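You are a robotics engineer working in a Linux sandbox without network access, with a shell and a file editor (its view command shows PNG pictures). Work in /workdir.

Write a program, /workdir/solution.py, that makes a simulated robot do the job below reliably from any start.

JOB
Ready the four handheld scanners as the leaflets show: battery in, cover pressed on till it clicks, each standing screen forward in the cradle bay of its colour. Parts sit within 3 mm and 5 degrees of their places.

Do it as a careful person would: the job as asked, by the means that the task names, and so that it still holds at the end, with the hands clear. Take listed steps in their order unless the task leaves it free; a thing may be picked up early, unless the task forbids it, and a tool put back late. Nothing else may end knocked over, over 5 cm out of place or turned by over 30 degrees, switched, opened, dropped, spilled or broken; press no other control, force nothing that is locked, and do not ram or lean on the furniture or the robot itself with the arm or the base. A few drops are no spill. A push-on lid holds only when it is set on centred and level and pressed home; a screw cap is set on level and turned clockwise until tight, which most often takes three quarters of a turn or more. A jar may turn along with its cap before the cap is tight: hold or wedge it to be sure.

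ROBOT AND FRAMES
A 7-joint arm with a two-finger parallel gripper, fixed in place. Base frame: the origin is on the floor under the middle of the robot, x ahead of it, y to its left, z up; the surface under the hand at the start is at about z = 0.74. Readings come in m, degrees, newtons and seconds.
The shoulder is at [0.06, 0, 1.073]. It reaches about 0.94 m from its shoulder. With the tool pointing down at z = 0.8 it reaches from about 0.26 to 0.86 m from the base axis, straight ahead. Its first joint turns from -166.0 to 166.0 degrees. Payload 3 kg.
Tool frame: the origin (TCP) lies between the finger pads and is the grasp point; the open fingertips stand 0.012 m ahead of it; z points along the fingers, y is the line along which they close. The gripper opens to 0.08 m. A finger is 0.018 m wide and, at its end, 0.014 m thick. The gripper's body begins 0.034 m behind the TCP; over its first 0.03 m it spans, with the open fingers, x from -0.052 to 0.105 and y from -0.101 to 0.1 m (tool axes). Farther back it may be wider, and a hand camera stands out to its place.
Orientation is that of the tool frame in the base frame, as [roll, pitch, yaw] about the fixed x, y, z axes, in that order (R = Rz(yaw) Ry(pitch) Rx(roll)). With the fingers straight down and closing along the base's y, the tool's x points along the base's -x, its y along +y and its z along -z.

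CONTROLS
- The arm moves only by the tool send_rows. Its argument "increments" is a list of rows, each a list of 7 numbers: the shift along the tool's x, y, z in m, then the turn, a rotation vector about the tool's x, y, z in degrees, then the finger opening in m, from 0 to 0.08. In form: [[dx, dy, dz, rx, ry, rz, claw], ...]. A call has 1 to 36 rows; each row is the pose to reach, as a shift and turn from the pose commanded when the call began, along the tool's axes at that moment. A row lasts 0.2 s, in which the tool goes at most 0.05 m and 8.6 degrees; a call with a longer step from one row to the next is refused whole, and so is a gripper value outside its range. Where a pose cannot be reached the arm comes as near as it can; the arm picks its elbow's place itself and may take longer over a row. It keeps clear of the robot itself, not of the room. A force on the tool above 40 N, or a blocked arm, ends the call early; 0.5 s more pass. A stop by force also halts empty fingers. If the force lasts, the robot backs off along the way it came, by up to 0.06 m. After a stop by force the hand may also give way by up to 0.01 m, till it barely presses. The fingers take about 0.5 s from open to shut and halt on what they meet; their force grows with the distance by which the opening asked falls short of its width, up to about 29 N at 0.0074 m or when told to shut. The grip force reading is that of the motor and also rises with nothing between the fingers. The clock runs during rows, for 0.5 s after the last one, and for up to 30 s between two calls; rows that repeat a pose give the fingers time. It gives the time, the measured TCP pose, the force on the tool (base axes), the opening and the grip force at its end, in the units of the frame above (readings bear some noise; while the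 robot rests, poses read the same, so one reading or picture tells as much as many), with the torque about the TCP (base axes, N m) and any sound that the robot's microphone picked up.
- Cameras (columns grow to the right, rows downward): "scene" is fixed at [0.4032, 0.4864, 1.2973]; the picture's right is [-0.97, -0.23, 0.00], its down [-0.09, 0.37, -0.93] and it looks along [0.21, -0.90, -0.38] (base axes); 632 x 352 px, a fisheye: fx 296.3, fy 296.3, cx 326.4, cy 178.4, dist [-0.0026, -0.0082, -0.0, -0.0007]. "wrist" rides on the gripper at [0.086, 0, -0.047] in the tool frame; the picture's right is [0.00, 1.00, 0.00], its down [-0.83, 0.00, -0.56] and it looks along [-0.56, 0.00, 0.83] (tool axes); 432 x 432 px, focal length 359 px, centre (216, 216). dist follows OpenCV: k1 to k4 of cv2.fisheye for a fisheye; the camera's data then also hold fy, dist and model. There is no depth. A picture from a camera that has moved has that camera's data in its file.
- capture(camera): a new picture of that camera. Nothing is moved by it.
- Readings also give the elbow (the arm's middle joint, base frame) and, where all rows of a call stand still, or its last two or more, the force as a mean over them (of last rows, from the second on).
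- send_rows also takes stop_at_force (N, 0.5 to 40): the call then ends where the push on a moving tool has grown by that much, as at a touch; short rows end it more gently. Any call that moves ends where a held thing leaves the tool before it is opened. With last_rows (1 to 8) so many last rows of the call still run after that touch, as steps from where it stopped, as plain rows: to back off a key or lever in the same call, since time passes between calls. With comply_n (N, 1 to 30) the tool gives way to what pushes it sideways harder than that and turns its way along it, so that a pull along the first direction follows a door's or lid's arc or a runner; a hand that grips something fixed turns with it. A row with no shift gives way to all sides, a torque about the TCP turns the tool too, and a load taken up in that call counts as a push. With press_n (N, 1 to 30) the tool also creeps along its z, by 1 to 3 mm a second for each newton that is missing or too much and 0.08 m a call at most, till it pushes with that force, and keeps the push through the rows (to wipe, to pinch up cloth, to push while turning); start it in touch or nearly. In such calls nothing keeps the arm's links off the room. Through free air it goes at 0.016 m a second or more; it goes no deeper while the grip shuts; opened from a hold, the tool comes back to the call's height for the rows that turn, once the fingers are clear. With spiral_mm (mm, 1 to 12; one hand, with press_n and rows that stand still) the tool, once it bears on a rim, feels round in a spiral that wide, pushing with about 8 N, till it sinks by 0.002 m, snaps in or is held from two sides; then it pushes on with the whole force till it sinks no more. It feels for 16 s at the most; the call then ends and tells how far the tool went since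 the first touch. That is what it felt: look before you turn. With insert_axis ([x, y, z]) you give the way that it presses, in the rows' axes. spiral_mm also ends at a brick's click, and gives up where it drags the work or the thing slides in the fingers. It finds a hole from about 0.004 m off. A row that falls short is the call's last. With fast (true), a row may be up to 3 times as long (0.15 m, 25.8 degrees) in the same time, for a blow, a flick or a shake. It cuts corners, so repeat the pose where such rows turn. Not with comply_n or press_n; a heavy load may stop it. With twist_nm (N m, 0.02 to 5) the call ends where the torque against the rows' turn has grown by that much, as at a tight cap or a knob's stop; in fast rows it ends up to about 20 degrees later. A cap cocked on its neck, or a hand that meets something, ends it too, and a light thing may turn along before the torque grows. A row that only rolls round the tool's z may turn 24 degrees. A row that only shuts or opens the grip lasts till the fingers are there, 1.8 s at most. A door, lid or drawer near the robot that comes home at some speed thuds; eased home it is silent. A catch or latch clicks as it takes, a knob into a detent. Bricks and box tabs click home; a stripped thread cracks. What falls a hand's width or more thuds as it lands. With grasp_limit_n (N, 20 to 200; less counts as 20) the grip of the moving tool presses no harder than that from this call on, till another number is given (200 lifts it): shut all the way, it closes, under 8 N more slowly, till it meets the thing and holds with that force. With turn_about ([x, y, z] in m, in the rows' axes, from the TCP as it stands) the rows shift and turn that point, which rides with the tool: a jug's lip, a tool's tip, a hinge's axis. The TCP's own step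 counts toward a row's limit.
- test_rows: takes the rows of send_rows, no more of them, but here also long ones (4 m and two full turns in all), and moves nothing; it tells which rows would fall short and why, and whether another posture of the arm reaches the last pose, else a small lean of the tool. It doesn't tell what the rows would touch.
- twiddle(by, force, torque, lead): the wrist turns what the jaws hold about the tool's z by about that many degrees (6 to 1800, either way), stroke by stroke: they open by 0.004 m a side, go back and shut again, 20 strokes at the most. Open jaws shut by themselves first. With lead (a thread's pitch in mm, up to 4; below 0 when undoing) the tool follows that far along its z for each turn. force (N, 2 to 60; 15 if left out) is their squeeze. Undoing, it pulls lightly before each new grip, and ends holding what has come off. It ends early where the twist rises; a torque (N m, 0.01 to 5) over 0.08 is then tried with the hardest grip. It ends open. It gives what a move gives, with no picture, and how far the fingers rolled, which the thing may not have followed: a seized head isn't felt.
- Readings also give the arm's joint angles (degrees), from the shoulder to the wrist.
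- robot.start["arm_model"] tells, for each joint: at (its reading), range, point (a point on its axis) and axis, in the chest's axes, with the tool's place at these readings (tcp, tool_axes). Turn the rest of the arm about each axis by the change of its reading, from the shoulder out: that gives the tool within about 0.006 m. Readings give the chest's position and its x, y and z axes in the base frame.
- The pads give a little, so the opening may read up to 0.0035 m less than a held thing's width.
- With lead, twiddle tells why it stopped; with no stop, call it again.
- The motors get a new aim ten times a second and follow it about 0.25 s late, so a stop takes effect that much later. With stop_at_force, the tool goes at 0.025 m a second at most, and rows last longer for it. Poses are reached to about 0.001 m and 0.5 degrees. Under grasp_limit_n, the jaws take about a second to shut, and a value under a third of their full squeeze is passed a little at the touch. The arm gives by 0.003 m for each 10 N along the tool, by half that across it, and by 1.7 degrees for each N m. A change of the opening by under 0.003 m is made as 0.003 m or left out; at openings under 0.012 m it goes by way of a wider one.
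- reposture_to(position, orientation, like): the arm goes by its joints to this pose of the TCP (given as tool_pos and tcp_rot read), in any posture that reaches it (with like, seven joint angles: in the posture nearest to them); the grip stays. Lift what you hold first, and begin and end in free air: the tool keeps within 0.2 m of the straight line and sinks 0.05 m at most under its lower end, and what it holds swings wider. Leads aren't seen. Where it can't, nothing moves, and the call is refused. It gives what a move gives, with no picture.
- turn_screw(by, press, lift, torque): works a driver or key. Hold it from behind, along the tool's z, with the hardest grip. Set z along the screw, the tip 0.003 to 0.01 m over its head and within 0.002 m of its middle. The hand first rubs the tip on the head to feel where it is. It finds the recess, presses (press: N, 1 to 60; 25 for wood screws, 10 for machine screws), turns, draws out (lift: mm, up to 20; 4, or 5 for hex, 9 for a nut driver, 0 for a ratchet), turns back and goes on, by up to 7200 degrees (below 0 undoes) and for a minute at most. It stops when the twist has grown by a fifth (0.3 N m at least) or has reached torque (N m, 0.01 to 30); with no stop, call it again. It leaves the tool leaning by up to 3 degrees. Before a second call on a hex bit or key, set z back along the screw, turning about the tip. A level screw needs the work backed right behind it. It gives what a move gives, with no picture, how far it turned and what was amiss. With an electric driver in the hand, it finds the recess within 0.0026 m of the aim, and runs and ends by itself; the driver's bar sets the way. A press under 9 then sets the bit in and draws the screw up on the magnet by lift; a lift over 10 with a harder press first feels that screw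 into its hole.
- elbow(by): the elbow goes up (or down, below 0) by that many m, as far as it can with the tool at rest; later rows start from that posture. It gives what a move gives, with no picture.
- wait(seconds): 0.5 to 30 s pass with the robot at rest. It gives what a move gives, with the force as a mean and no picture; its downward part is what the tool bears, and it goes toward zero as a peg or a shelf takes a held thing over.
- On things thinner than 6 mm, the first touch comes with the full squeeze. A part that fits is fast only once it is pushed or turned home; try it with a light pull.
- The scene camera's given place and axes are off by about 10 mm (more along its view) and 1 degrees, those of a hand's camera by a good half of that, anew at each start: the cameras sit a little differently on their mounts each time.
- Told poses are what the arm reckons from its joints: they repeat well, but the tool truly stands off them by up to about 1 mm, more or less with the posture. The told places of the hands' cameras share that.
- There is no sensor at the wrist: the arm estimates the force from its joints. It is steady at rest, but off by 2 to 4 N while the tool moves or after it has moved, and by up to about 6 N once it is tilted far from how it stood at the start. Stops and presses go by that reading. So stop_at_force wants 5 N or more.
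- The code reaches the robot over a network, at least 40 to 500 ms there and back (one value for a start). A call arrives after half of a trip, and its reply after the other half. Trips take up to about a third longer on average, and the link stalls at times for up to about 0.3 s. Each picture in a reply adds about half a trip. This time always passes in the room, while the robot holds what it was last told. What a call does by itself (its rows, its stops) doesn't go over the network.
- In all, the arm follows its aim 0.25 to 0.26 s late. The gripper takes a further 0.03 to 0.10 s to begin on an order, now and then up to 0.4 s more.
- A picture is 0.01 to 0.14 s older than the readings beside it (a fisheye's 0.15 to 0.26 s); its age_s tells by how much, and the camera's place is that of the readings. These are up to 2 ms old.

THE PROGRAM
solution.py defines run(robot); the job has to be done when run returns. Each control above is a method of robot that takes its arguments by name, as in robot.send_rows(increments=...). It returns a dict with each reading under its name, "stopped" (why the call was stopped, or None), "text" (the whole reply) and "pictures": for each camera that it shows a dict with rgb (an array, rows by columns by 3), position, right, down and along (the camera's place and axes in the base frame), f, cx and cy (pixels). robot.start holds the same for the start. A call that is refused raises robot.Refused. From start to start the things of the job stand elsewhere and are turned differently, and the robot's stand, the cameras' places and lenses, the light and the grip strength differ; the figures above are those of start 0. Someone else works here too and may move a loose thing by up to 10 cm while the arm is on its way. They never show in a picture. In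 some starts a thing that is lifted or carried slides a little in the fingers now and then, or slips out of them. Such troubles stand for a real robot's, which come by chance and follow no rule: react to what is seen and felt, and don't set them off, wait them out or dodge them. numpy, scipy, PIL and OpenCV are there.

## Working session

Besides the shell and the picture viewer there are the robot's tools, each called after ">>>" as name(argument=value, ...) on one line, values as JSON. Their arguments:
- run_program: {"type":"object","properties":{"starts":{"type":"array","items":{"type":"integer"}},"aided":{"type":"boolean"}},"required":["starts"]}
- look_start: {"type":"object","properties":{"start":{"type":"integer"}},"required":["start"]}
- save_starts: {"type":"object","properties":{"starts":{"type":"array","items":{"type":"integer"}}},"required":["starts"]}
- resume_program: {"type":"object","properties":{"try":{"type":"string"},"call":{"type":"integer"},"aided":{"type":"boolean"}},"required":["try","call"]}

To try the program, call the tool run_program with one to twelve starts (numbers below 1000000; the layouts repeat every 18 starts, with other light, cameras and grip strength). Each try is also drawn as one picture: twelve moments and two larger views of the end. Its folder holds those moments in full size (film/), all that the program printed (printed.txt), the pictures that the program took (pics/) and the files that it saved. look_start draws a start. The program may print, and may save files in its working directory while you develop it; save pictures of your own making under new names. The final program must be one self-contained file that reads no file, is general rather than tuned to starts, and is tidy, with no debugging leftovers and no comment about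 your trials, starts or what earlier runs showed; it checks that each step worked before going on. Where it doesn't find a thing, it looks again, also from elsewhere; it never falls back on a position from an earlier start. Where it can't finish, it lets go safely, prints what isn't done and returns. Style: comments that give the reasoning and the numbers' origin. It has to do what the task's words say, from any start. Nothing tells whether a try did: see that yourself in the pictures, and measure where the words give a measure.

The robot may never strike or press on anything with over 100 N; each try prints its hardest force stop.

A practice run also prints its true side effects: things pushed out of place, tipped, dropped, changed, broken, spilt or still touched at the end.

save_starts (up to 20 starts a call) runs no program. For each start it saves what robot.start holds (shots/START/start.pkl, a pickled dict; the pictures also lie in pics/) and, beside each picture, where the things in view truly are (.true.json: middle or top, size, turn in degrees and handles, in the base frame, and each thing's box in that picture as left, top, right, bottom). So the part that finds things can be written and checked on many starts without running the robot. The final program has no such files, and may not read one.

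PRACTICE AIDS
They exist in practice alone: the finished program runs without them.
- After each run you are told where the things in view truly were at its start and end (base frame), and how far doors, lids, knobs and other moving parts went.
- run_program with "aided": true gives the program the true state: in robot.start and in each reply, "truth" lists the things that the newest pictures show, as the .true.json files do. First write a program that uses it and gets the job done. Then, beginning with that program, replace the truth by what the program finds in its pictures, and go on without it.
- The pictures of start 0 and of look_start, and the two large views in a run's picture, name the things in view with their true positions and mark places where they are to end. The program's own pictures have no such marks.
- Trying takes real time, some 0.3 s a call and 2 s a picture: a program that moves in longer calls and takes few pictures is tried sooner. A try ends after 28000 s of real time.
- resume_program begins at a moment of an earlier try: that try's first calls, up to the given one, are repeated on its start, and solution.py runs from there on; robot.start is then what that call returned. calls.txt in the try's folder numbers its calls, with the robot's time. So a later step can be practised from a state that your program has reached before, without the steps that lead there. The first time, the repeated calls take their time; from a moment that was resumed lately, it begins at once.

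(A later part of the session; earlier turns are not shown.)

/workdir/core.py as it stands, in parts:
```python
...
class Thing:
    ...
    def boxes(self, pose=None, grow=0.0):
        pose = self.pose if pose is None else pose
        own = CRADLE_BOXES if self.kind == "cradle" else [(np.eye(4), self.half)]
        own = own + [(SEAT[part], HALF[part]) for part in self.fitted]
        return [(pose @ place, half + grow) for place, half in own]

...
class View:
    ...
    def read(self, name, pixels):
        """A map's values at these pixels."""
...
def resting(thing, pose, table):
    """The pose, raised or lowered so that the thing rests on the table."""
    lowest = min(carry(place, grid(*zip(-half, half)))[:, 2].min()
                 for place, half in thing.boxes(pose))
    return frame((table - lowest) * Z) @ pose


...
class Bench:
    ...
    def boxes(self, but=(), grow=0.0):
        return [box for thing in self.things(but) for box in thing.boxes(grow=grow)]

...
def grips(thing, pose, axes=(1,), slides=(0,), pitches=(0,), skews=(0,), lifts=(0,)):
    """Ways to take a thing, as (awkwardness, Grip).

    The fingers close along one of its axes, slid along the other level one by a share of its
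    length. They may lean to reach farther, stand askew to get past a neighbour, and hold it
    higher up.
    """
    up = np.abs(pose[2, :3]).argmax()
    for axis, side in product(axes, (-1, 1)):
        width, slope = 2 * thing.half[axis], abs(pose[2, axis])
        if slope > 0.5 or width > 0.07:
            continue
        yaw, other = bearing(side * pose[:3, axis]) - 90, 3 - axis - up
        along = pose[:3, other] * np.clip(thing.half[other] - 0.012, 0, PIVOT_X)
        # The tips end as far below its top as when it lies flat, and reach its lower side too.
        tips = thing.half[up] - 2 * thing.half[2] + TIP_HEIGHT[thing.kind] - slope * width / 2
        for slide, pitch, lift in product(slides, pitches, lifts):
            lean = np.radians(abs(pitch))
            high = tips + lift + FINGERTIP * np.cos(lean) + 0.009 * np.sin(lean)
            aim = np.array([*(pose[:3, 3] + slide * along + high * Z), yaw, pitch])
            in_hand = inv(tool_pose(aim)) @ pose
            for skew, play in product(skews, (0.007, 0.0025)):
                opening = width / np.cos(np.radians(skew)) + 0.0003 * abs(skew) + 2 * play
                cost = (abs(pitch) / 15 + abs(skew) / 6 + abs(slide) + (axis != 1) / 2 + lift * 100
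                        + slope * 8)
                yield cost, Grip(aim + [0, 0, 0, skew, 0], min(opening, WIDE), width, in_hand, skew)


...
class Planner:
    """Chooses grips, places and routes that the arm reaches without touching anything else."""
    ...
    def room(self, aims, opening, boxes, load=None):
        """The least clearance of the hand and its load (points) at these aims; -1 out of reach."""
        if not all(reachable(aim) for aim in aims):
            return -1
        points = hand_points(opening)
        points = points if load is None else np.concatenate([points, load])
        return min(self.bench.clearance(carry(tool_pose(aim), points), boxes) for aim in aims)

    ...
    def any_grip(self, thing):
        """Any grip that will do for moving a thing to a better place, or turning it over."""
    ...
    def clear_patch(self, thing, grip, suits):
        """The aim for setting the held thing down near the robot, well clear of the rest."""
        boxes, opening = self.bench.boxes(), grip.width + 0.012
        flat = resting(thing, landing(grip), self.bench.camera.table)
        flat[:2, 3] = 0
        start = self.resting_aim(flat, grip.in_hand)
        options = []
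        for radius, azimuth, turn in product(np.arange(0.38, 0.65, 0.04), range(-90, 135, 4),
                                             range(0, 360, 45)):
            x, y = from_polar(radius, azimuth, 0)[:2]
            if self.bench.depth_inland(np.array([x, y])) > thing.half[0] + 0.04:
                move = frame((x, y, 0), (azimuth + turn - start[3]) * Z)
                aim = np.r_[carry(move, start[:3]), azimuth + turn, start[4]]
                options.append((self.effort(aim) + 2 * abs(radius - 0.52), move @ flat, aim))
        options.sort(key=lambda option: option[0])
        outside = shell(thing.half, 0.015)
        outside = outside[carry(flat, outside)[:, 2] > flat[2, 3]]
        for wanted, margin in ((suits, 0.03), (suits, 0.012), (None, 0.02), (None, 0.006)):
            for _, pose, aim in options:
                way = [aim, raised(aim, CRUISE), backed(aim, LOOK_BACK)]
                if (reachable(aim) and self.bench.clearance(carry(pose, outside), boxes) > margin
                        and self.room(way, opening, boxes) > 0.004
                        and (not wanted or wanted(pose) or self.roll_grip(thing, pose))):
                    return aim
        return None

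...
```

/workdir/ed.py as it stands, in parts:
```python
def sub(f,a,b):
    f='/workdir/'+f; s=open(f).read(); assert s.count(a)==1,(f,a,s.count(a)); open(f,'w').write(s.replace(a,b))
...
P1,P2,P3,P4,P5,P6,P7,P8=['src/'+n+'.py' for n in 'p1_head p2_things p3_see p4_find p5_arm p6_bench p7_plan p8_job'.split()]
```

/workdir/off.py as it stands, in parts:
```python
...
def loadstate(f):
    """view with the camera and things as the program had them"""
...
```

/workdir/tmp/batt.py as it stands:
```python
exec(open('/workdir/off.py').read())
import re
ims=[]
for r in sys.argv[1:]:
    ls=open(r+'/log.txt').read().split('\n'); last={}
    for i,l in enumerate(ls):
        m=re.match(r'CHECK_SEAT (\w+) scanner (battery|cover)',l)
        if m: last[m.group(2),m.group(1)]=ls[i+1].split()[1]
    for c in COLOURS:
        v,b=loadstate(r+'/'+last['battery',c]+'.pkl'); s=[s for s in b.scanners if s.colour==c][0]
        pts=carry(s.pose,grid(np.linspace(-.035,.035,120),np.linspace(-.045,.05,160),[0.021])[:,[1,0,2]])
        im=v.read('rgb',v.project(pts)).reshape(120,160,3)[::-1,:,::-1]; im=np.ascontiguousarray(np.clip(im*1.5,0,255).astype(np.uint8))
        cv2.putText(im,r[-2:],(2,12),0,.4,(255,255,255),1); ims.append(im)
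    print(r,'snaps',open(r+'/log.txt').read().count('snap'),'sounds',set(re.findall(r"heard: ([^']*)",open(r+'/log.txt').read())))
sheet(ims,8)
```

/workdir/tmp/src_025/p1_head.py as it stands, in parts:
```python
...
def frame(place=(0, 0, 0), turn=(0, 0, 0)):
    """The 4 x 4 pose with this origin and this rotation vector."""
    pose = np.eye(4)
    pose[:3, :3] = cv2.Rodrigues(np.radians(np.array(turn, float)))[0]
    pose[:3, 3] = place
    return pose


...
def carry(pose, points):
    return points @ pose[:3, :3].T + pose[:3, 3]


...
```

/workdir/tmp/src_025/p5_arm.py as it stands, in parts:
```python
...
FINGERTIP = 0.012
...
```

```bash
cd /workdir && cat ed.py && cat > tmp/e.py <<'E'
exec(open('/workdir/ed.py').read())
sub(P7,"""        outside = outside[carry(flat, outside)[:, 2] > flat[2, 3]]
""","""        outside = outside[carry(flat, outside)[:, 2] > self.bench.camera.table + 0.005]
""")
sub(P7,"""        for slide, pitch, lift in product(slides, pitches, lifts):
            lean = np.radians(abs(pitch))
            high = tips + lift + FINGERTIP * np.cos(lean) + 0.009 * np.sin(lean)
            aim = np.array([*(pose[:3, 3] + slide * along + high * Z), yaw, pitch])
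""","""        # If it leans, the part of it between the tips and its top is off to one side.
        middle = pose[:3, 3] + (pose[:3, up] / pose[2, up] - Z) * (tips + thing.half[up]) / 2
        for slide, pitch, lift in product(slides, pitches, lifts):
            lean = np.radians(abs(pitch))
            high = tips + lift + FINGERTIP * np.cos(lean) + 0.009 * np.sin(lean)
            aim = np.array([*(middle + slide * along + high * Z), yaw, pitch])
""")
E
python3 tmp/e.py && cat > tmp/e13.py <<'E'
exec(open('/workdir/off.py').read())
v,b=loadstate('runs/028_start13/v082.pkl')
class A: aim=np.array([0.53,0.26,1.02,0,0]); opening=claw=0.08
pl=Planner(b,A())
y=b.scanners[0]
for lean in (0,10,15,20,25):
  for az in (0,45,90,135,156.5):
    y.pose=frame((0.42,0.35,0),az*Z)@frame(turn=(90+lean)*X)
    y.pose=resting(y,y.pose,b.camera.table)
    g=pl.any_grip(y)
    print(lean,az,None if g is None else (np.round(g.aim,3).tolist(),round(g.opening,4),g.skew,g.roll,round(pl.room([g.aim],g.opening,b.boxes()),4)))
E
python3 tmp/e13.py; cat src/p1_head.py src/p5_arm.py
```

```text
def sub(f,a,b):
    f='/workdir/'+f; s=open(f).read(); assert s.count(a)==1,(f,a,s.count(a)); open(f,'w').write(s.replace(a,b))
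def between(f,a,z,b):
    """replace from the start of a up to the start of z"""
    f='/workdir/'+f; s=open(f).read(); assert s.count(a)==1,(f,a,s.count(a)); i=s.index(a); j=s.index(z,i+1) if z else len(s)
    open(f,'w').write(s[:i]+b+s[j:])
P1,P2,P3,P4,P5,P6,P7,P8=['src/'+n+'.py' for n in 'p1_head p2_things p3_see p4_find p5_arm p6_bench p7_plan p8_job'.split()]
0 0 ([0.371, 0.35, 0.783, 0.0, 0.0], np.float64(0.038), 0, 0, np.float64(0.007))
0 45 ([0.385, 0.315, 0.783, 45.0, 0.0], np.float64(0.038), 0, 0, np.float64(0.007))
0 90 ([0.42, 0.301, 0.783, 90.0, 0.0], np.float64(0.038), 0, 0, np.float64(0.007))
0 135 ([0.455, 0.315, 0.783, -45.0, 0.0], np.float64(0.038), 0, 0, np.float64(0.007))
0 156.5 ([0.465, 0.33, 0.783, -23.5, 0.0], np.float64(0.038), 0, 0, np.float64(0.007))
10 0 ([0.371, 0.347, 0.783, 0.0, 0.0], np.float64(0.038), 0, 0, np.float64(0.0041))
10 45 ([0.387, 0.313, 0.783, 45.0, 0.0], np.float64(0.038), 0, 0, np.float64(0.0041))
10 90 ([0.423, 0.301, 0.783, 90.0, 0.0], np.float64(0.038), 0, 0, np.float64(0.0041))
10 135 ([0.457, 0.317, 0.783, -45.0, 0.0], np.float64(0.038), 0, 0, np.float64(0.0041))
10 156.5 ([0.466, 0.333, 0.783, -23.5, 0.0], np.float64(0.038), 0, 0, np.float64(0.0041))
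15 0 ([0.469, 0.346, 0.788, 0.0, 0.0], np.float64(0.038), 0, 0, np.float64(0.0037))
15 45 ([0.388, 0.312, 0.788, 45.0, 0.0], np.float64(0.038), 0, 0, np.float64(0.0038))
15 90 ([0.424, 0.301, 0.788, 90.0, 0.0], np.float64(0.038), 0, 0, np.float64(0.0038))
15 135 ([0.458, 0.318, 0.788, -45.0, 0.0], np.float64(0.038), 0, 0, np.float64(0.0038))
15 156.5 ([0.467, 0.334, 0.788, -23.5, 0.0], np.float64(0.038), 0, 0, np.float64(0.0038))
20 0 ([0.469, 0.345, 0.787, 0.0, 0.0], np.float64(0.038), 0, 0, np.float64(0.0023))
20 45 ([0.459, 0.381, 0.787, 45.0, 0.0], np.float64(0.038), 0, 0, np.float64(0.0023))
20 90 ([0.425, 0.301, 0.787, 90.0, 0.0], np.float64(0.038), 0, 0, np.float64(0.0023))
20 135 ([0.459, 0.319, 0.787, -45.0, 0.0], np.float64(0.038), 0, 0, np.float64(0.0023))
20 156.5 ([0.467, 0.335, 0.787, -23.5, 0.0], np.float64(0.038), 0, 0, np.float64(0.0023))
25 0 ([0.469, 0.344, 0.794, 0.0, 0.0], np.float64(0.038), 0, 0, np.float64(0.003))
25 45 ([0.46, 0.38, 0.794, 45.0, 0.0], np.float64(0.038), 0, 0, np.float64(0.003))
25 90 ([0.426, 0.301, 0.794, 90.0, 0.0], np.float64(0.038), 0, 0, np.float64(0.003))
25 135 ([0.46, 0.32, 0.794, -45.0, 0.0], np.float64(0.038), 0, 0, np.float64(0.003))
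25 156.5 ([0.468, 0.336, 0.794, -23.5, 0.0], np.float64(0.038), 0, 0, np.float64(0.003))
"""Ready four handheld scanners: battery in, cover clicked on, upright in the bay of their colour.

All seeing is done with the wrist camera. Things are found by their colour and then measured by
fitting their known outlines to the picture's edges. Lengths are in m, angles in degrees.
"""
from collections import Counter, namedtuple
from contextlib import suppress
from functools import cached_property, partial
from itertools import product

import cv2
import numpy as np
from scipy.ndimage import gaussian_filter1d, minimum_filter1d
from scipy.optimize import linear_sum_assignment
from scipy.spatial.transform import Rotation

# ------------------------------------------------------------------------------------ geometry

X, Y, Z = np.eye(3)


def frame(place=(0, 0, 0), turn=(0, 0, 0)):
    """The 4 x 4 pose with this origin and this rotation vector."""
    pose = np.eye(4)
    pose[:3, :3] = cv2.Rodrigues(np.radians(np.array(turn, float)))[0]
    pose[:3, 3] = place
    return pose


def twist_of(pose):
    return np.r_[pose[:3, 3], Rotation.from_matrix(pose[:3, :3]).as_rotvec(degrees=True)]


def inv(pose):
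    return np.linalg.inv(pose)


def carry(pose, points):
    return points @ pose[:3, :3].T + pose[:3, 3]


def bearing(vector):
    return np.degrees(np.arctan2(vector[1], vector[0]))


def angle(u, v):
    return np.degrees(np.arccos(np.clip(u @ v, -1, 1)))


def wrap(degrees, low=-180):
    return (degrees - low) % 360 + low


def gap(a, b):
    """How far apart the origins of two poses are."""
    return np.linalg.norm(a[:3, 3] - b[:3, 3])


def ramp(value, zero, one):
    return np.clip((value - zero) / (one - zero), 0, 1)


def grid(*axes):
    return np.array(list(product(*axes)), float)


def nudge(pose, twist, axes):
    """The pose shifted along and turned about the given axes, round its own origin."""
    moved = frame(turn=axes @ twist[3:]) @ pose
    moved[:3, 3] = pose[:3, 3] + axes @ twist[:3]
    return moved


def box_distance(points, box):
    """Distance of each point from a box (pose, half sizes); below zero inside it."""
    beyond = np.abs(carry(inv(box[0]), points)) - box[1]
    return np.linalg.norm(np.maximum(beyond, 0), axis=1) + np.minimum(beyond.max(1), 0)


def first_hit(eye, points, boxes):
    """How far along the way from the eye to each point a box is met; 1 is at the point."""
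    share = np.full(len(points), np.inf)
    for pose, half in boxes:
        back = inv(pose)
        start = carry(back, eye)
        way = carry(back, points) - start + 1e-12
        low, high = (-half - start) / way, (half - start) / way
        enter, leave = np.minimum(low, high).max(1), np.maximum(low, high).min(1)
        share = np.where((enter < leave) & (leave > 0), np.minimum(enter, share), share)
    return share


def hidden(eye, points, boxes):
    """Which points are behind or in one of the boxes, seen from the eye."""
    return first_hit(eye, points, boxes) < 1


def shell(half, spacing):
    """Points on the faces of a box with these half sizes."""
    points = grid(*(np.linspace(-h, h, int(2 * h / spacing) + 2) for h in half))
    return points[np.isclose(np.abs(points), half).any(1)]


def skin(boxes, spacing):
    return np.concatenate([carry(pose, shell(half, spacing)) for pose, half in boxes])


# ------------------------------------------------------------------------------------- the arm
# An aim is (x, y, z, yaw, pitch). The fingers always close along a level line. Yaw is the hand's
# heading, with the camera at its rear; a pitch above zero swings the fingertips forward.

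SHOULDER = np.array([0.06, 0, 1.073])
SWING = 102           # to either side; farther round, the arm would meet the robot's own body
WIDE = 0.08
FINGERTIP = 0.012
STEEP, IN_PLANE = 45, 10   # a hand that leans steeply keeps this near to the arm's own plane
GIVE = 0.00047        # m for each N pressed, as measured by how far the hand sinks on opening


class Setback(Exception):
    """A step did not work out; the job recovers and tries again."""


def tool_pose(aim):
    return frame(aim[:3], aim[3] * Z) @ frame(turn=(180 - aim[4]) * Y)


def aim_of(tool):
    yaw = bearing(tool[:3, 1]) - 90
    forward, _, up = frame(turn=-yaw * Z)[:3, :3] @ tool[:3, 2]
    return np.array([*tool[:3, 3], yaw, bearing((-up, forward))])


def aim_for(pose, in_hand):
    """The aim that brings a thing, held like this, to this pose."""
    aim = aim_of(pose @ inv(in_hand))
    aim[:3] = pose[:3, 3] - tool_pose(aim)[:3, :3] @ in_hand[:3, 3]
    return aim


def raised(aim, height):
    return aim + [0, 0, height, 0, 0]


def backed(aim, distance):
    return aim - [*(distance * tool_pose(aim)[:3, 2]), 0, 0]


def viewpoint(point, yaw, pitch, distance):
    """The aim that has the point in the middle of the picture at this distance."""
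    focus = np.array([0.086, 0, -0.047]) + distance * np.array([-0.563, 0, 0.826])
    return np.array([*(point - tool_pose([0, 0, 0, yaw, pitch])[:3, :3] @ focus), yaw, pitch])


def polar(aim):
    """(radius, azimuth, z, wrist turn, pitch) about the first joint.

    The last joint allows wrist turns from -119 to 209, so they are counted round their middle.
    """
    out = aim[:2] - SHOULDER[:2]
    return np.array([np.hypot(*out), bearing(out), aim[2], wrap(aim[3] - bearing(out), -135),
                     aim[4]])


def from_polar(radius, azimuth, z, turn=0, pitch=0):
    x, y, _ = SHOULDER + frame(turn=azimuth * Z)[:3, 0] * radius
    return np.array([x, y, z, azimuth + turn, pitch])


def reachable(aim, spare=0.0):
    """Whether the arm gets there with its elbow up. The lengths are those of its arm model."""
    radius, azimuth, z, turn, pitch = polar(aim)
    fingers = tool_pose([0, 0, 0, turn, pitch])[:3, 2]
    # The last joint lies 0.207 m behind the TCP and 0.088 m beside the wrist's middle, which
    # gets 0.719 m from the shoulder with the arm stretched; 0.712 keeps the elbow bent.
    joint = np.array([radius, 0, z - SHOULDER[2]]) - 0.207 * fingers
    beside = joint - (joint @ fingers) * fingers
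    wrist = joint - 0.088 * beside / np.linalg.norm(beside)
    stretch = np.linalg.norm(wrist)
    if stretch > 0.712 - spare or radius < 0.24 or abs(azimuth) > SWING or not -107 < turn < 197:
        return False
    if abs(pitch) > STEEP and abs(turn) > IN_PLANE:
        return False
    # The upper arm spans 0.327 m and the forearm 0.393 m, 12 degrees off its own axis. The wrist
    # bends upward by 32 degrees at the most.
    corner = np.arccos(min((stretch ** 2 + 0.393 ** 2 - 0.327 ** 2) / (2 * 0.393 * stretch), 1))
    forearm = bearing(wrist[::2]) - np.degrees(corner) - 12
    return bearing(fingers[::2]) - forearm < 28 or fingers[0] < 0


def between(start, end, step, turn):
    """Aims from start to end in steps, swinging round the base so as to keep clear of it."""
    a, b = polar(start), polar(end)
    radial, swing, rise, wrist, pitch = b - a
    shift = np.linalg.norm([radial, np.radians(swing) * max(a[0], b[0]), rise])
    count = int(max(shift / step, np.hypot(swing + wrist, pitch) / turn)) + 1
    return [from_polar(*(a + (b - a) * k / count)) for k in range(1, count + 1)]


# The gripper's body with the camera, as the data sheet spans it plus 3 mm, and the wrist behind.
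BODY = np.concatenate([shell((0.082, 0.104, 0.0345), 0.018) + (0.026, 0, -0.0655),
                       shell((0.06, 0.06, 0.1), 0.05) + (0, 0, -0.2)])


def hand_points(opening):
    """Points all over the hand (tool axes). A finger thickens from 14 mm at its tip."""
    x, side, outer, z = grid((-0.009, 0, 0.009), (-1, 1), (0, 0.5, 1),
                             np.linspace(-0.034, FINGERTIP, 9)).T
    thickness = np.interp(z, (-0.034, -0.011, FINGERTIP), (0.027, 0.017, 0.014))
    return np.concatenate([BODY, np.c_[x, side * (opening / 2 + outer * thickness), z]])


class Arm:
    def __init__(self, robot):
        self.robot = robot
        self.claw = WIDE
        self.note(robot.start)
        self.commanded = self.tool        # rows count from here, and no reading tells it

    def note(self, reply):
        self.reply = reply
        self.tool = frame(reply["tool_pos"])
        self.tool[:3, :3] = Rotation.from_euler("xyz", reply["tcp_rot"], degrees=True).as_matrix()
        self.aim = aim_of(self.tool)
        self.opening = reply["opening"]

    def send(self, aims, **how):
        """Run through the aims, a row each. Gives the reason if the arm was stopped."""
        # 24 rows of 7 degrees stay under half a turn, so their rotation vectors are unambiguous.
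        for first in range(0, len(aims), 24):
            poses = [tool_pose(aim) for aim in aims[first:first + 24]]
            rows = [[*twist_of(inv(self.commanded) @ pose), self.claw] for pose in poses]
            try:
                self.note(self.robot.send_rows(increments=np.array(rows).tolist(), **how))
            except self.robot.Refused as refusal:
                self.commanded = self.tool
                return str(refusal)
            error = twist_of(inv(poses[-1]) @ self.tool)
            if self.reply["stopped"] or "press_n" in how:
                error[2] += GIVE * how.get("press_n", 0)
            elif how:
                error *= 0        # a touch too light to stop the arm may hold it back
            elif np.abs(error / [0.001, 0.001, 0.001, 0.5, 0.5, 0.5]).max() < 1.5:
                error *= 0.3      # within the arm's own scatter: only a lasting error adds up
            self.commanded = poses[-1] @ frame(error[:3], error[3:])
            if self.reply["stopped"]:
                return self.reply["stopped"]
        return None

    def follow(self, aims, step=0.035, turn=7, **how):
        """Go by way of these aims, pausing for a row at each so as not to cut the corner."""
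        path = []
        for start, end in zip([self.aim, *aims], aims):
            path += between(start, end, step, turn) + [end]
        return self.send(path, **how)

    def miss(self, aim):
        """How far the hand is off the aim; a degree counts as 1 mm, its effect at 57 mm."""
        turn = np.hypot(wrap(aim[3] - self.aim[3]), aim[4] - self.aim[4])
        return max(np.linalg.norm(aim[:3] - self.aim[:3]), turn / 1000)

    def grip(self, claw):
        self.claw = float(np.clip(claw, 0, WIDE))
        self.send([self.aim] * 2)

    def lift_elbow(self, slack=20):
        """The elbow drifts sideways over many moves, which uses up the last joint's range.

        With the hand leaning the wrist may be straight, and then this would wind it up instead.
        """
        if abs(self.reply["joint angles"][2]) > slack and abs(self.aim[4]) < 10:
            with suppress(self.robot.Refused):
                self.note(self.robot.elbow(by=0.3))

    def unwind(self, height):
        """Rise, draw in, and there take the plain elbow-up posture, whatever the joints were at."""
        _, azimuth, _, turn, pitch = polar(self.aim)
        azimuth, turn = np.clip(azimuth, -80, 80), np.clip(turn, -90, 180)
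        home = from_polar(0.42, azimuth, height, turn)
        self.follow([raised(self.aim, 0.06), from_polar(0.42, azimuth, height, turn, pitch)])
        turned = Rotation.from_matrix(tool_pose(home)[:3, :3]).as_euler("xyz", degrees=True)
        with suppress(self.robot.Refused):
            self.note(self.robot.reposture_to(position=home[:3].tolist(),
                                              orientation=turned.tolist(),
                                              like=[azimuth, -19, 0, 146, 0, 53, -turn]))
            self.commanded = self.tool
```

```bash
cd /workdir && sh mk.sh inj4.py && tail -5 solution.py && cat mk.sh && cat tmp/brief.py
```

```text
2116 solution.py
            try: s.set_down()
            finally: _J['force']=False
        if not scanner.lost: s.bench.lose(scanner)
        raise Setback('injected '+scanner.name)
Job.raise_up=raise_up
cd /workdir; cat src/p[0-9]*.py > core.py
if [ "$1" = final ]; then cp core.py solution.py; else cat core.py dev.py $1 > solution.py; fi
python3 -m py_compile solution.py; wc -l solution.py
import sys,re
# brief.py run : events and handling in one line each, with the extremes of the joints
for r in sys.argv[1:]:
    print('==',r); out=[]; q3=0; q2=(0,0); inshift=False
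    for l in open(r+'/log.txt'):
        m=re.search(r' q \[([^]]*)\]',l)
        if m:
            q=[int(x) for x in m.group(1).split(',')]; q3=max(q3,abs(q[2])); q2=(min(q2[0],q[1]),max(q2[1],q[1]))
            if 'out of reach' in l and ' send ' in l: out.append('OOR')
        if l.startswith('SHIFT'): inshift=True; out.append('\n  shift '+' '.join(l.split()[1:-2]))
        elif re.match('FIT|DOCK',l): inshift=False
        elif l.startswith('!!'): out.append('\n'+l.strip()[3:60])
        elif 'reach_for' in l and l.startswith('  ->') and inshift:
            v=re.findall(r'-?[\d.]+',l); out.append('[r%.2f t%.0f p%.0f w%.0f]'%(float(v[0]),float(v[3]),float(v[4]),1000*float(v[-1])))
        elif l.startswith('    face'):
            t=re.search(r', (\d+)\)$',l.strip()); said='upturned' in l; true=t and int(t.group(1))>90
            if said or true: out.append('face:%s%s'%('U' if said else 'u','' if not t or said==bool(true) else '(WRONG)'))
    s=' '.join(out); s=re.sub(r'(\nSETBACK [^\n]*)(\1)+',r'\1 (repeated)',s); print(s); print('max |q3|',q3,'q2',q2)
```

>>> run_program(starts=[13,1,2,4,5,7], aided=true)

```text
start 13: the program ran to its end; ended at 1058 s after 601 calls; force stops 0; side effects: none; picture: runs/029_start13/film.png
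truly, at the start (base frame, m): yellow handheld scanner middle [0.607, -0.044, 0.752], turned 101.0 degrees; blue battery middle [0.631, 0.214, 0.748], turned 86.0 degrees; red handheld scanner middle [0.604, 0.061, 0.752], turned 78.0 degrees; blue battery middle [0.777, 0.336, 0.748], turned -85.0 degrees; green handheld scanner middle [0.614, -0.157, 0.752], turned 105.0 degrees; blue battery middle [0.771, 0.242, 0.748], turned -34.0 degrees; white handheld scanner middle [0.42, 0.177, 0.752], turned -42.0 degrees; blue battery middle [0.581, 0.391, 0.748], turned 62.0 degrees; black battery cover middle [0.628, -0.313, 0.746], turned -102.0 degrees; black battery cover middle [0.478, -0.287, 0.746], turned 22.0 degrees; black battery cover middle [0.759, -0.264, 0.746], turned 106.0 degrees; black battery cover middle [0.785, -0.379, 0.746], turned -18.0 degrees
truly, at the end (base frame, m): yellow handheld scanner middle [0.78, 0.132, 0.831], turned 90.0 degrees; red handheld scanner middle [0.779, 0.044, 0.831], turned 90.0 degrees; green handheld scanner middle [0.78, -0.044, 0.831], turned 90.0 degrees; white handheld scanner middle [0.781, -0.133, 0.831], turned 90.0 degrees
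Setback: the fingers did not get the battery.
Setback: injected yellow scanner.
Setback: injected red scanner.
Setback: injected green scanner.

start 1: the program ran to its end; ended at 1254 s after 562 calls; force stops 0; side effects: none; picture: runs/029_start1/film.png
truly, at the start (base frame, m): yellow handheld scanner middle [0.593, -0.097, 0.752], turned 91.0 degrees; blue battery middle [0.479, 0.349, 0.748], turned -165.0 degrees; red handheld scanner middle [0.65, 0.147, 0.752], turned -98.0 degrees; blue battery middle [0.473, 0.1, 0.748], turned 12.0 degrees; green handheld scanner middle [0.567, -0.213, 0.752], turned 103.0 degrees; blue battery middle [0.795, 0.23, 0.748], turned -29.0 degrees; white handheld scanner middle [0.53, -0.009, 0.752], turned -81.0 degrees; blue battery middle [0.626, 0.383, 0.748], turned -124.0 degrees; black battery cover middle [0.592, -0.48, 0.746], turned 96.0 degrees; black battery cover middle [0.533, -0.371, 0.746], turned -6.0 degrees; black battery cover middle [0.731, -0.318, 0.746], turned -152.0 degrees; black battery cover middle [0.715, -0.501, 0.746], turned -47.0 degrees
truly, at the end (base frame, m): yellow handheld scanner middle [0.781, 0.082, 0.831], turned 90.0 degrees; red handheld scanner middle [0.78, -0.006, 0.831], turned 90.0 degrees; green handheld scanner middle [0.781, -0.093, 0.831], turned 90.0 degrees; white handheld scanner middle [0.78, -0.182, 0.831], turned 90.0 degrees; black battery cover middle [0.799, 0.082, 0.835], turned 90.0 degrees
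Setback: the battery slipped out of the fingers.
Setback: the red scanner slipped out of the fingers.
Setback: injected yellow scanner.
Setback: the red scanner slipped out of the fingers.
Setback: injected red scanner.
Setback: injected green scanner.

start 2: the program ran to its end; ended at 1769 s after 929 calls; force stops 0; side effects: none; picture: runs/029_start2/film.png
truly, at the start (base frame, m): yellow handheld scanner middle [0.327, 0.386, 0.752], turned -168.0 degrees; blue battery middle [0.126, 0.795, 0.748], turned 146.0 degrees; red handheld scanner middle [0.237, 0.565, 0.752], turned 146.0 degrees; blue battery middle [0.059, 0.701, 0.748], turned -145.0 degrees; green handheld scanner middle [0.455, 0.229, 0.752], turned 93.0 degrees; blue battery middle [0.193, 0.686, 0.748], turned -146.0 degrees; white handheld scanner middle [0.36, 0.658, 0.752], turned 54.0 degrees; blue battery middle [0.214, 0.765, 0.748], turned 69.0 degrees; black battery cover middle [0.657, 0.374, 0.746], turned 133.0 degrees; black battery cover middle [0.745, 0.207, 0.746], turned 129.0 degrees; black battery cover middle [0.567, 0.471, 0.746], turned 26.0 degrees; black battery cover middle [0.732, 0.33, 0.746], turned 74.0 degrees
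truly, at the end (base frame, m): yellow handheld scanner middle [0.459, 0.715, 0.831], turned 135.0 degrees; red handheld scanner middle [0.521, 0.653, 0.831], turned 135.0 degrees; green handheld scanner middle [0.583, 0.591, 0.831], turned 135.0 degrees; white handheld scanner middle [0.645, 0.528, 0.831], turned 135.0 degrees; black battery cover middle [0.472, 0.729, 0.835], turned 135.0 degrees
Setback: the battery slipped out of the fingers.
Setback: there is no way to take the battery.
Setback: the battery slipped out of the fingers.
Setback: there is no way to take the battery.
Setback: the battery cannot be turned over.
Setback: the battery cannot be turned over.
Setback: the battery cannot be turned over.
Setback: the battery slipped out of the fingers.
Setback: injected yellow scanner.
Setback: injected red scanner.
Setback: injected green scanner.
Setback: the green scanner slipped out of the fingers.
Setback: there is no way to take the battery.
Setback: the battery slipped out of the fingers.
Setback: there is no way to take the battery.
Setback: the battery has slid in the fingers.

start 4: the program ran to its end; ended at 858 s after 491 calls; force stops 0; side effects: none; picture: runs/029_start4/film.png
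truly, at the start (base frame, m): yellow handheld scanner middle [0.543, 0.414, 0.752], turned 112.0 degrees; blue battery middle [0.346, 0.575, 0.748], turned -80.0 degrees; red handheld scanner middle [0.38, 0.738, 0.752], turned -25.0 degrees; blue battery middle [0.288, 0.424, 0.748], turned 160.0 degrees; green handheld scanner middle [0.713, 0.323, 0.752], turned 124.0 degrees; blue battery middle [0.252, 0.654, 0.748], turned 156.0 degrees; white handheld scanner middle [0.433, 0.524, 0.752], turned 151.0 degrees; blue battery middle [0.167, 0.725, 0.748], turned 19.0 degrees; black battery cover middle [0.421, 0.234, 0.746], turned 88.0 degrees; black battery cover middle [0.646, 0.21, 0.746], turned 45.0 degrees; black battery cover middle [0.372, 0.326, 0.746], turned 45.0 degrees; black battery cover middle [0.816, 0.16, 0.746], turned 56.0 degrees
truly, at the end (base frame, m): yellow handheld scanner middle [0.494, 0.68, 0.831], turned 135.0 degrees; red handheld scanner middle [0.556, 0.617, 0.831], turned 135.0 degrees; green handheld scanner middle [0.619, 0.556, 0.831], turned 135.0 degrees; white handheld scanner middle [0.681, 0.493, 0.831], turned 135.0 degrees
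Setback: the fingers did not get the battery.
Setback: injected yellow scanner.
Setback: the yellow scanner slipped out of the fingers.
Setback: the red scanner is no longer where it was.
Setback: injected green scanner.

start 5: the program ran to its end; ended at 939 s after 475 calls; force stops 0; side effects: none; picture: runs/029_start5/film.png
truly, at the start (base frame, m): yellow handheld scanner middle [0.416, 0.431, 0.752], turned 143.0 degrees; blue battery middle [0.251, 0.611, 0.748], turned 151.0 degrees; red handheld scanner middle [0.332, 0.577, 0.752], turned -52.0 degrees; blue battery middle [0.088, 0.685, 0.748], turned -177.0 degrees; green handheld scanner middle [0.62, 0.398, 0.752], turned -64.0 degrees; blue battery middle [0.216, 0.818, 0.748], turned 85.0 degrees; white handheld scanner middle [0.407, 0.54, 0.752], turned 135.0 degrees; blue battery middle [0.311, 0.706, 0.748], turned -34.0 degrees; black battery cover middle [0.713, 0.319, 0.746], turned 54.0 degrees; black battery cover middle [0.799, 0.245, 0.746], turned 133.0 degrees; black battery cover middle [0.805, 0.395, 0.746], turned -130.0 degrees; black battery cover middle [0.618, 0.129, 0.746], turned -15.0 degrees
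truly, at the end (base frame, m): yellow handheld scanner middle [0.457, 0.716, 0.831], turned 135.0 degrees; red handheld scanner middle [0.52, 0.654, 0.831], turned 135.0 degrees; green handheld scanner middle [0.582, 0.592, 0.831], turned 135.0 degrees; white handheld scanner middle [0.644, 0.529, 0.831], turned 135.0 degrees; black battery cover middle [0.47, 0.729, 0.835], turned -45.0 degrees
Setback: injected yellow scanner.
Setback: injected red scanner.
Setback: injected green scanner.
Setback: the green scanner slipped out of the fingers.

start 7: the program ran to its end; ended at 909 s after 511 calls; force stops 0; side effects: none; picture: runs/029_start7/film.png
truly, at the start (base frame, m): yellow handheld scanner middle [0.441, 0.359, 0.752], turned -44.0 degrees; blue battery middle [0.269, 0.739, 0.748], turned -52.0 degrees; red handheld scanner middle [0.321, 0.598, 0.752], turned -155.0 degrees; blue battery middle [0.164, 0.683, 0.748], turned -150.0 degrees; green handheld scanner middle [0.567, 0.38, 0.752], turned 135.0 degrees; blue battery middle [0.271, 0.501, 0.748], turned 39.0 degrees; white handheld scanner middle [0.386, 0.435, 0.752], turned 141.0 degrees; blue battery middle [0.24, 0.815, 0.748], turned 62.0 degrees; black battery cover middle [0.574, 0.251, 0.746], turned -14.0 degrees; black battery cover middle [0.495, 0.16, 0.746], turned 133.0 degrees; black battery cover middle [0.747, 0.381, 0.746], turned -14.0 degrees; black battery cover middle [0.834, 0.289, 0.746], turned 59.0 degrees
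truly, at the end (base frame, m): yellow handheld scanner middle [0.494, 0.68, 0.831], turned 135.0 degrees; red handheld scanner middle [0.556, 0.618, 0.831], turned 135.0 degrees; green handheld scanner middle [0.618, 0.556, 0.831], turned 135.0 degrees; white handheld scanner middle [0.68, 0.493, 0.831], turned 135.0 degrees
Setback: injected yellow scanner.
Setback: injected red scanner.
Setback: injected green scanner.
```

```bash
cd /workdir && python3 tmp/brief.py runs/029_start2 && python3 tmp/batt.py runs/029_start2 runs/029_start1 && grep -n "SETBACK\|^FIT\|^DOCK\|^SHIFT" runs/029_start2/log.txt | cut -c1-100
```

```text
== runs/029_start2

  shift battery [r0.79 t-30 p0 w38] 
SETBACK the battery slipped out of the fingers face:U 
SETBACK there is no way to take the battery 
  shift battery face:U [r0.74 t138 p0 w38] 
SETBACK the battery slipped out of the fingers face:U 
SETBACK there is no way to take the battery 
  shift battery face:U [r0.74 t138 p0 w38] face:U [r0.52 t-0 p20 w38] [r0.52 t-1 p20 w38] [r0.52 t-1 p20 w38] [r0.52 t-1 p20 w38] 
SETBACK the battery cannot be turned over 
  shift battery [r0.52 t-1 p20 w38] [r0.52 t-1 p20 w38] [r0.52 t-1 p20 w38] [r0.52 t-0 p20 w38] [r0.52 t-1 p20 w38] 
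SETBACK the battery cannot be turned over 
  shift battery [r0.52 t-1 p20 w38] [r0.53 t-1 p20 w38] [r0.52 t-0 p20 w38] [r0.52 t-1 p20 w38] [r0.52 t-0 p20 w38] 
SETBACK the battery cannot be turned over 
  shift battery [r0.52 t-1 p20 w38] [r0.52 t-0 p20 w38] [r0.52 t-0 p20 w38] [r0.52 t-0 p20 w38] 
SETBACK the battery slipped out of the fingers 
INJECT stand yellow scanner 
SETBACK injected yellow scanner 
  shift yellow scanner [r0.58 t-0 p0 w55] [r0.57 t-0 p0 w55] 
INJECT stand red scanner 
SETBACK injected red scanner 
  shift red scanner [r0.54 t-45 p0 w55] [r0.50 t-0 p0 w55] 
INJECT stand green scanner 
INJECT side 
SETBACK injected green scanner 
  shift green scanner [r0.59 t40 p0 w24] 
SETBACK the green scanner slipped out of the fingers 
  shift green scanner [r0.59 t38 p0 w24] [r0.53 t-0 p30 w24] [r0.46 t-90 p0 w55] [r0.50 t-0 p0 w55] 
  shift white scanner [r0.73 t-106 p0 w55] face:U 
SETBACK there is no way to take the battery 
  shift battery face:U [r0.51 t27 p0 w38] 
SETBACK the battery slipped out of the fingers face:U 
SETBACK there is no way to take the battery 
  shift battery [r0.52 t-1 p20 w38] [r0.42 t-0 p0 w38] [r0.54 t-0 p30 w38] [r0.46 t-1 p0 w38] 
SETBACK the battery has slid in the fingers 
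  shift cover [r0.69 t-18 p10 w66] [r0.54 t90 p0 w46]
max |q3| 74 q2 (-24, 74)
runs/029_start2 snaps 4 sounds {'snap'}
runs/029_start1 snaps 4 sounds {'snap'}
42:FIT yellow scanner battery cpu 11
75:FIT red scanner battery cpu 11
109:FIT green scanner battery cpu 11
143:FIT white scanner battery cpu 12
146:SHIFT battery cpu 12
160:!! SETBACK the battery slipped out of the fingers
175:FIT white scanner battery cpu 15
183:!! SETBACK there is no way to take the battery
188:FIT white scanner battery cpu 15
191:SHIFT battery cpu 15
204:!! SETBACK the battery slipped out of the fingers
220:FIT white scanner battery cpu 19
228:!! SETBACK there is no way to take the battery
233:FIT white scanner battery cpu 19
236:SHIFT battery cpu 19
346:!! SETBACK the battery cannot be turned over
351:FIT white scanner battery cpu 25
354:SHIFT battery cpu 25
463:!! SETBACK the battery cannot be turned over
468:FIT white scanner battery cpu 31
471:SHIFT battery cpu 31
580:!! SETBACK the battery cannot be turned over
585:FIT white scanner battery cpu 37
588:SHIFT battery cpu 37
668:!! SETBACK the battery slipped out of the fingers
685:FIT yellow scanner cover cpu 44
727:FIT red scanner cover cpu 45
765:FIT green scanner cover cpu 45
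811:DOCK yellow scanner cpu 45
850:!! SETBACK injected yellow scanner
873:DOCK yellow scanner cpu 49
875:SHIFT yellow scanner cpu 49
935:DOCK red scanner cpu 51
967:!! SETBACK injected red scanner
987:DOCK red scanner cpu 54
989:SHIFT red scanner cpu 54
1052:DOCK green scanner cpu 56
1112:!! SETBACK injected green scanner
1134:DOCK green scanner cpu 60
1136:SHIFT green scanner cpu 60
1148:!! SETBACK the green scanner slipped out of the fingers
1173:DOCK green scanner cpu 63
1175:SHIFT green scanner cpu 63
1291:FIT white scanner battery cpu 67
1292:SHIFT white scanner cpu 67
1321:!! SETBACK there is no way to take the battery
1326:FIT white scanner battery cpu 68
1329:SHIFT battery cpu 68
1345:!! SETBACK the battery slipped out of the fingers
1360:FIT white scanner battery cpu 71
1368:!! SETBACK there is no way to take the battery
1373:FIT white scanner battery cpu 71
1376:SHIFT battery cpu 71
1457:!! SETBACK the battery has slid in the fingers
1462:FIT white scanner battery cpu 74
1506:FIT white scanner cover cpu 74
1509:SHIFT cover cpu 74
1567:DOCK white scanner cpu 76
```

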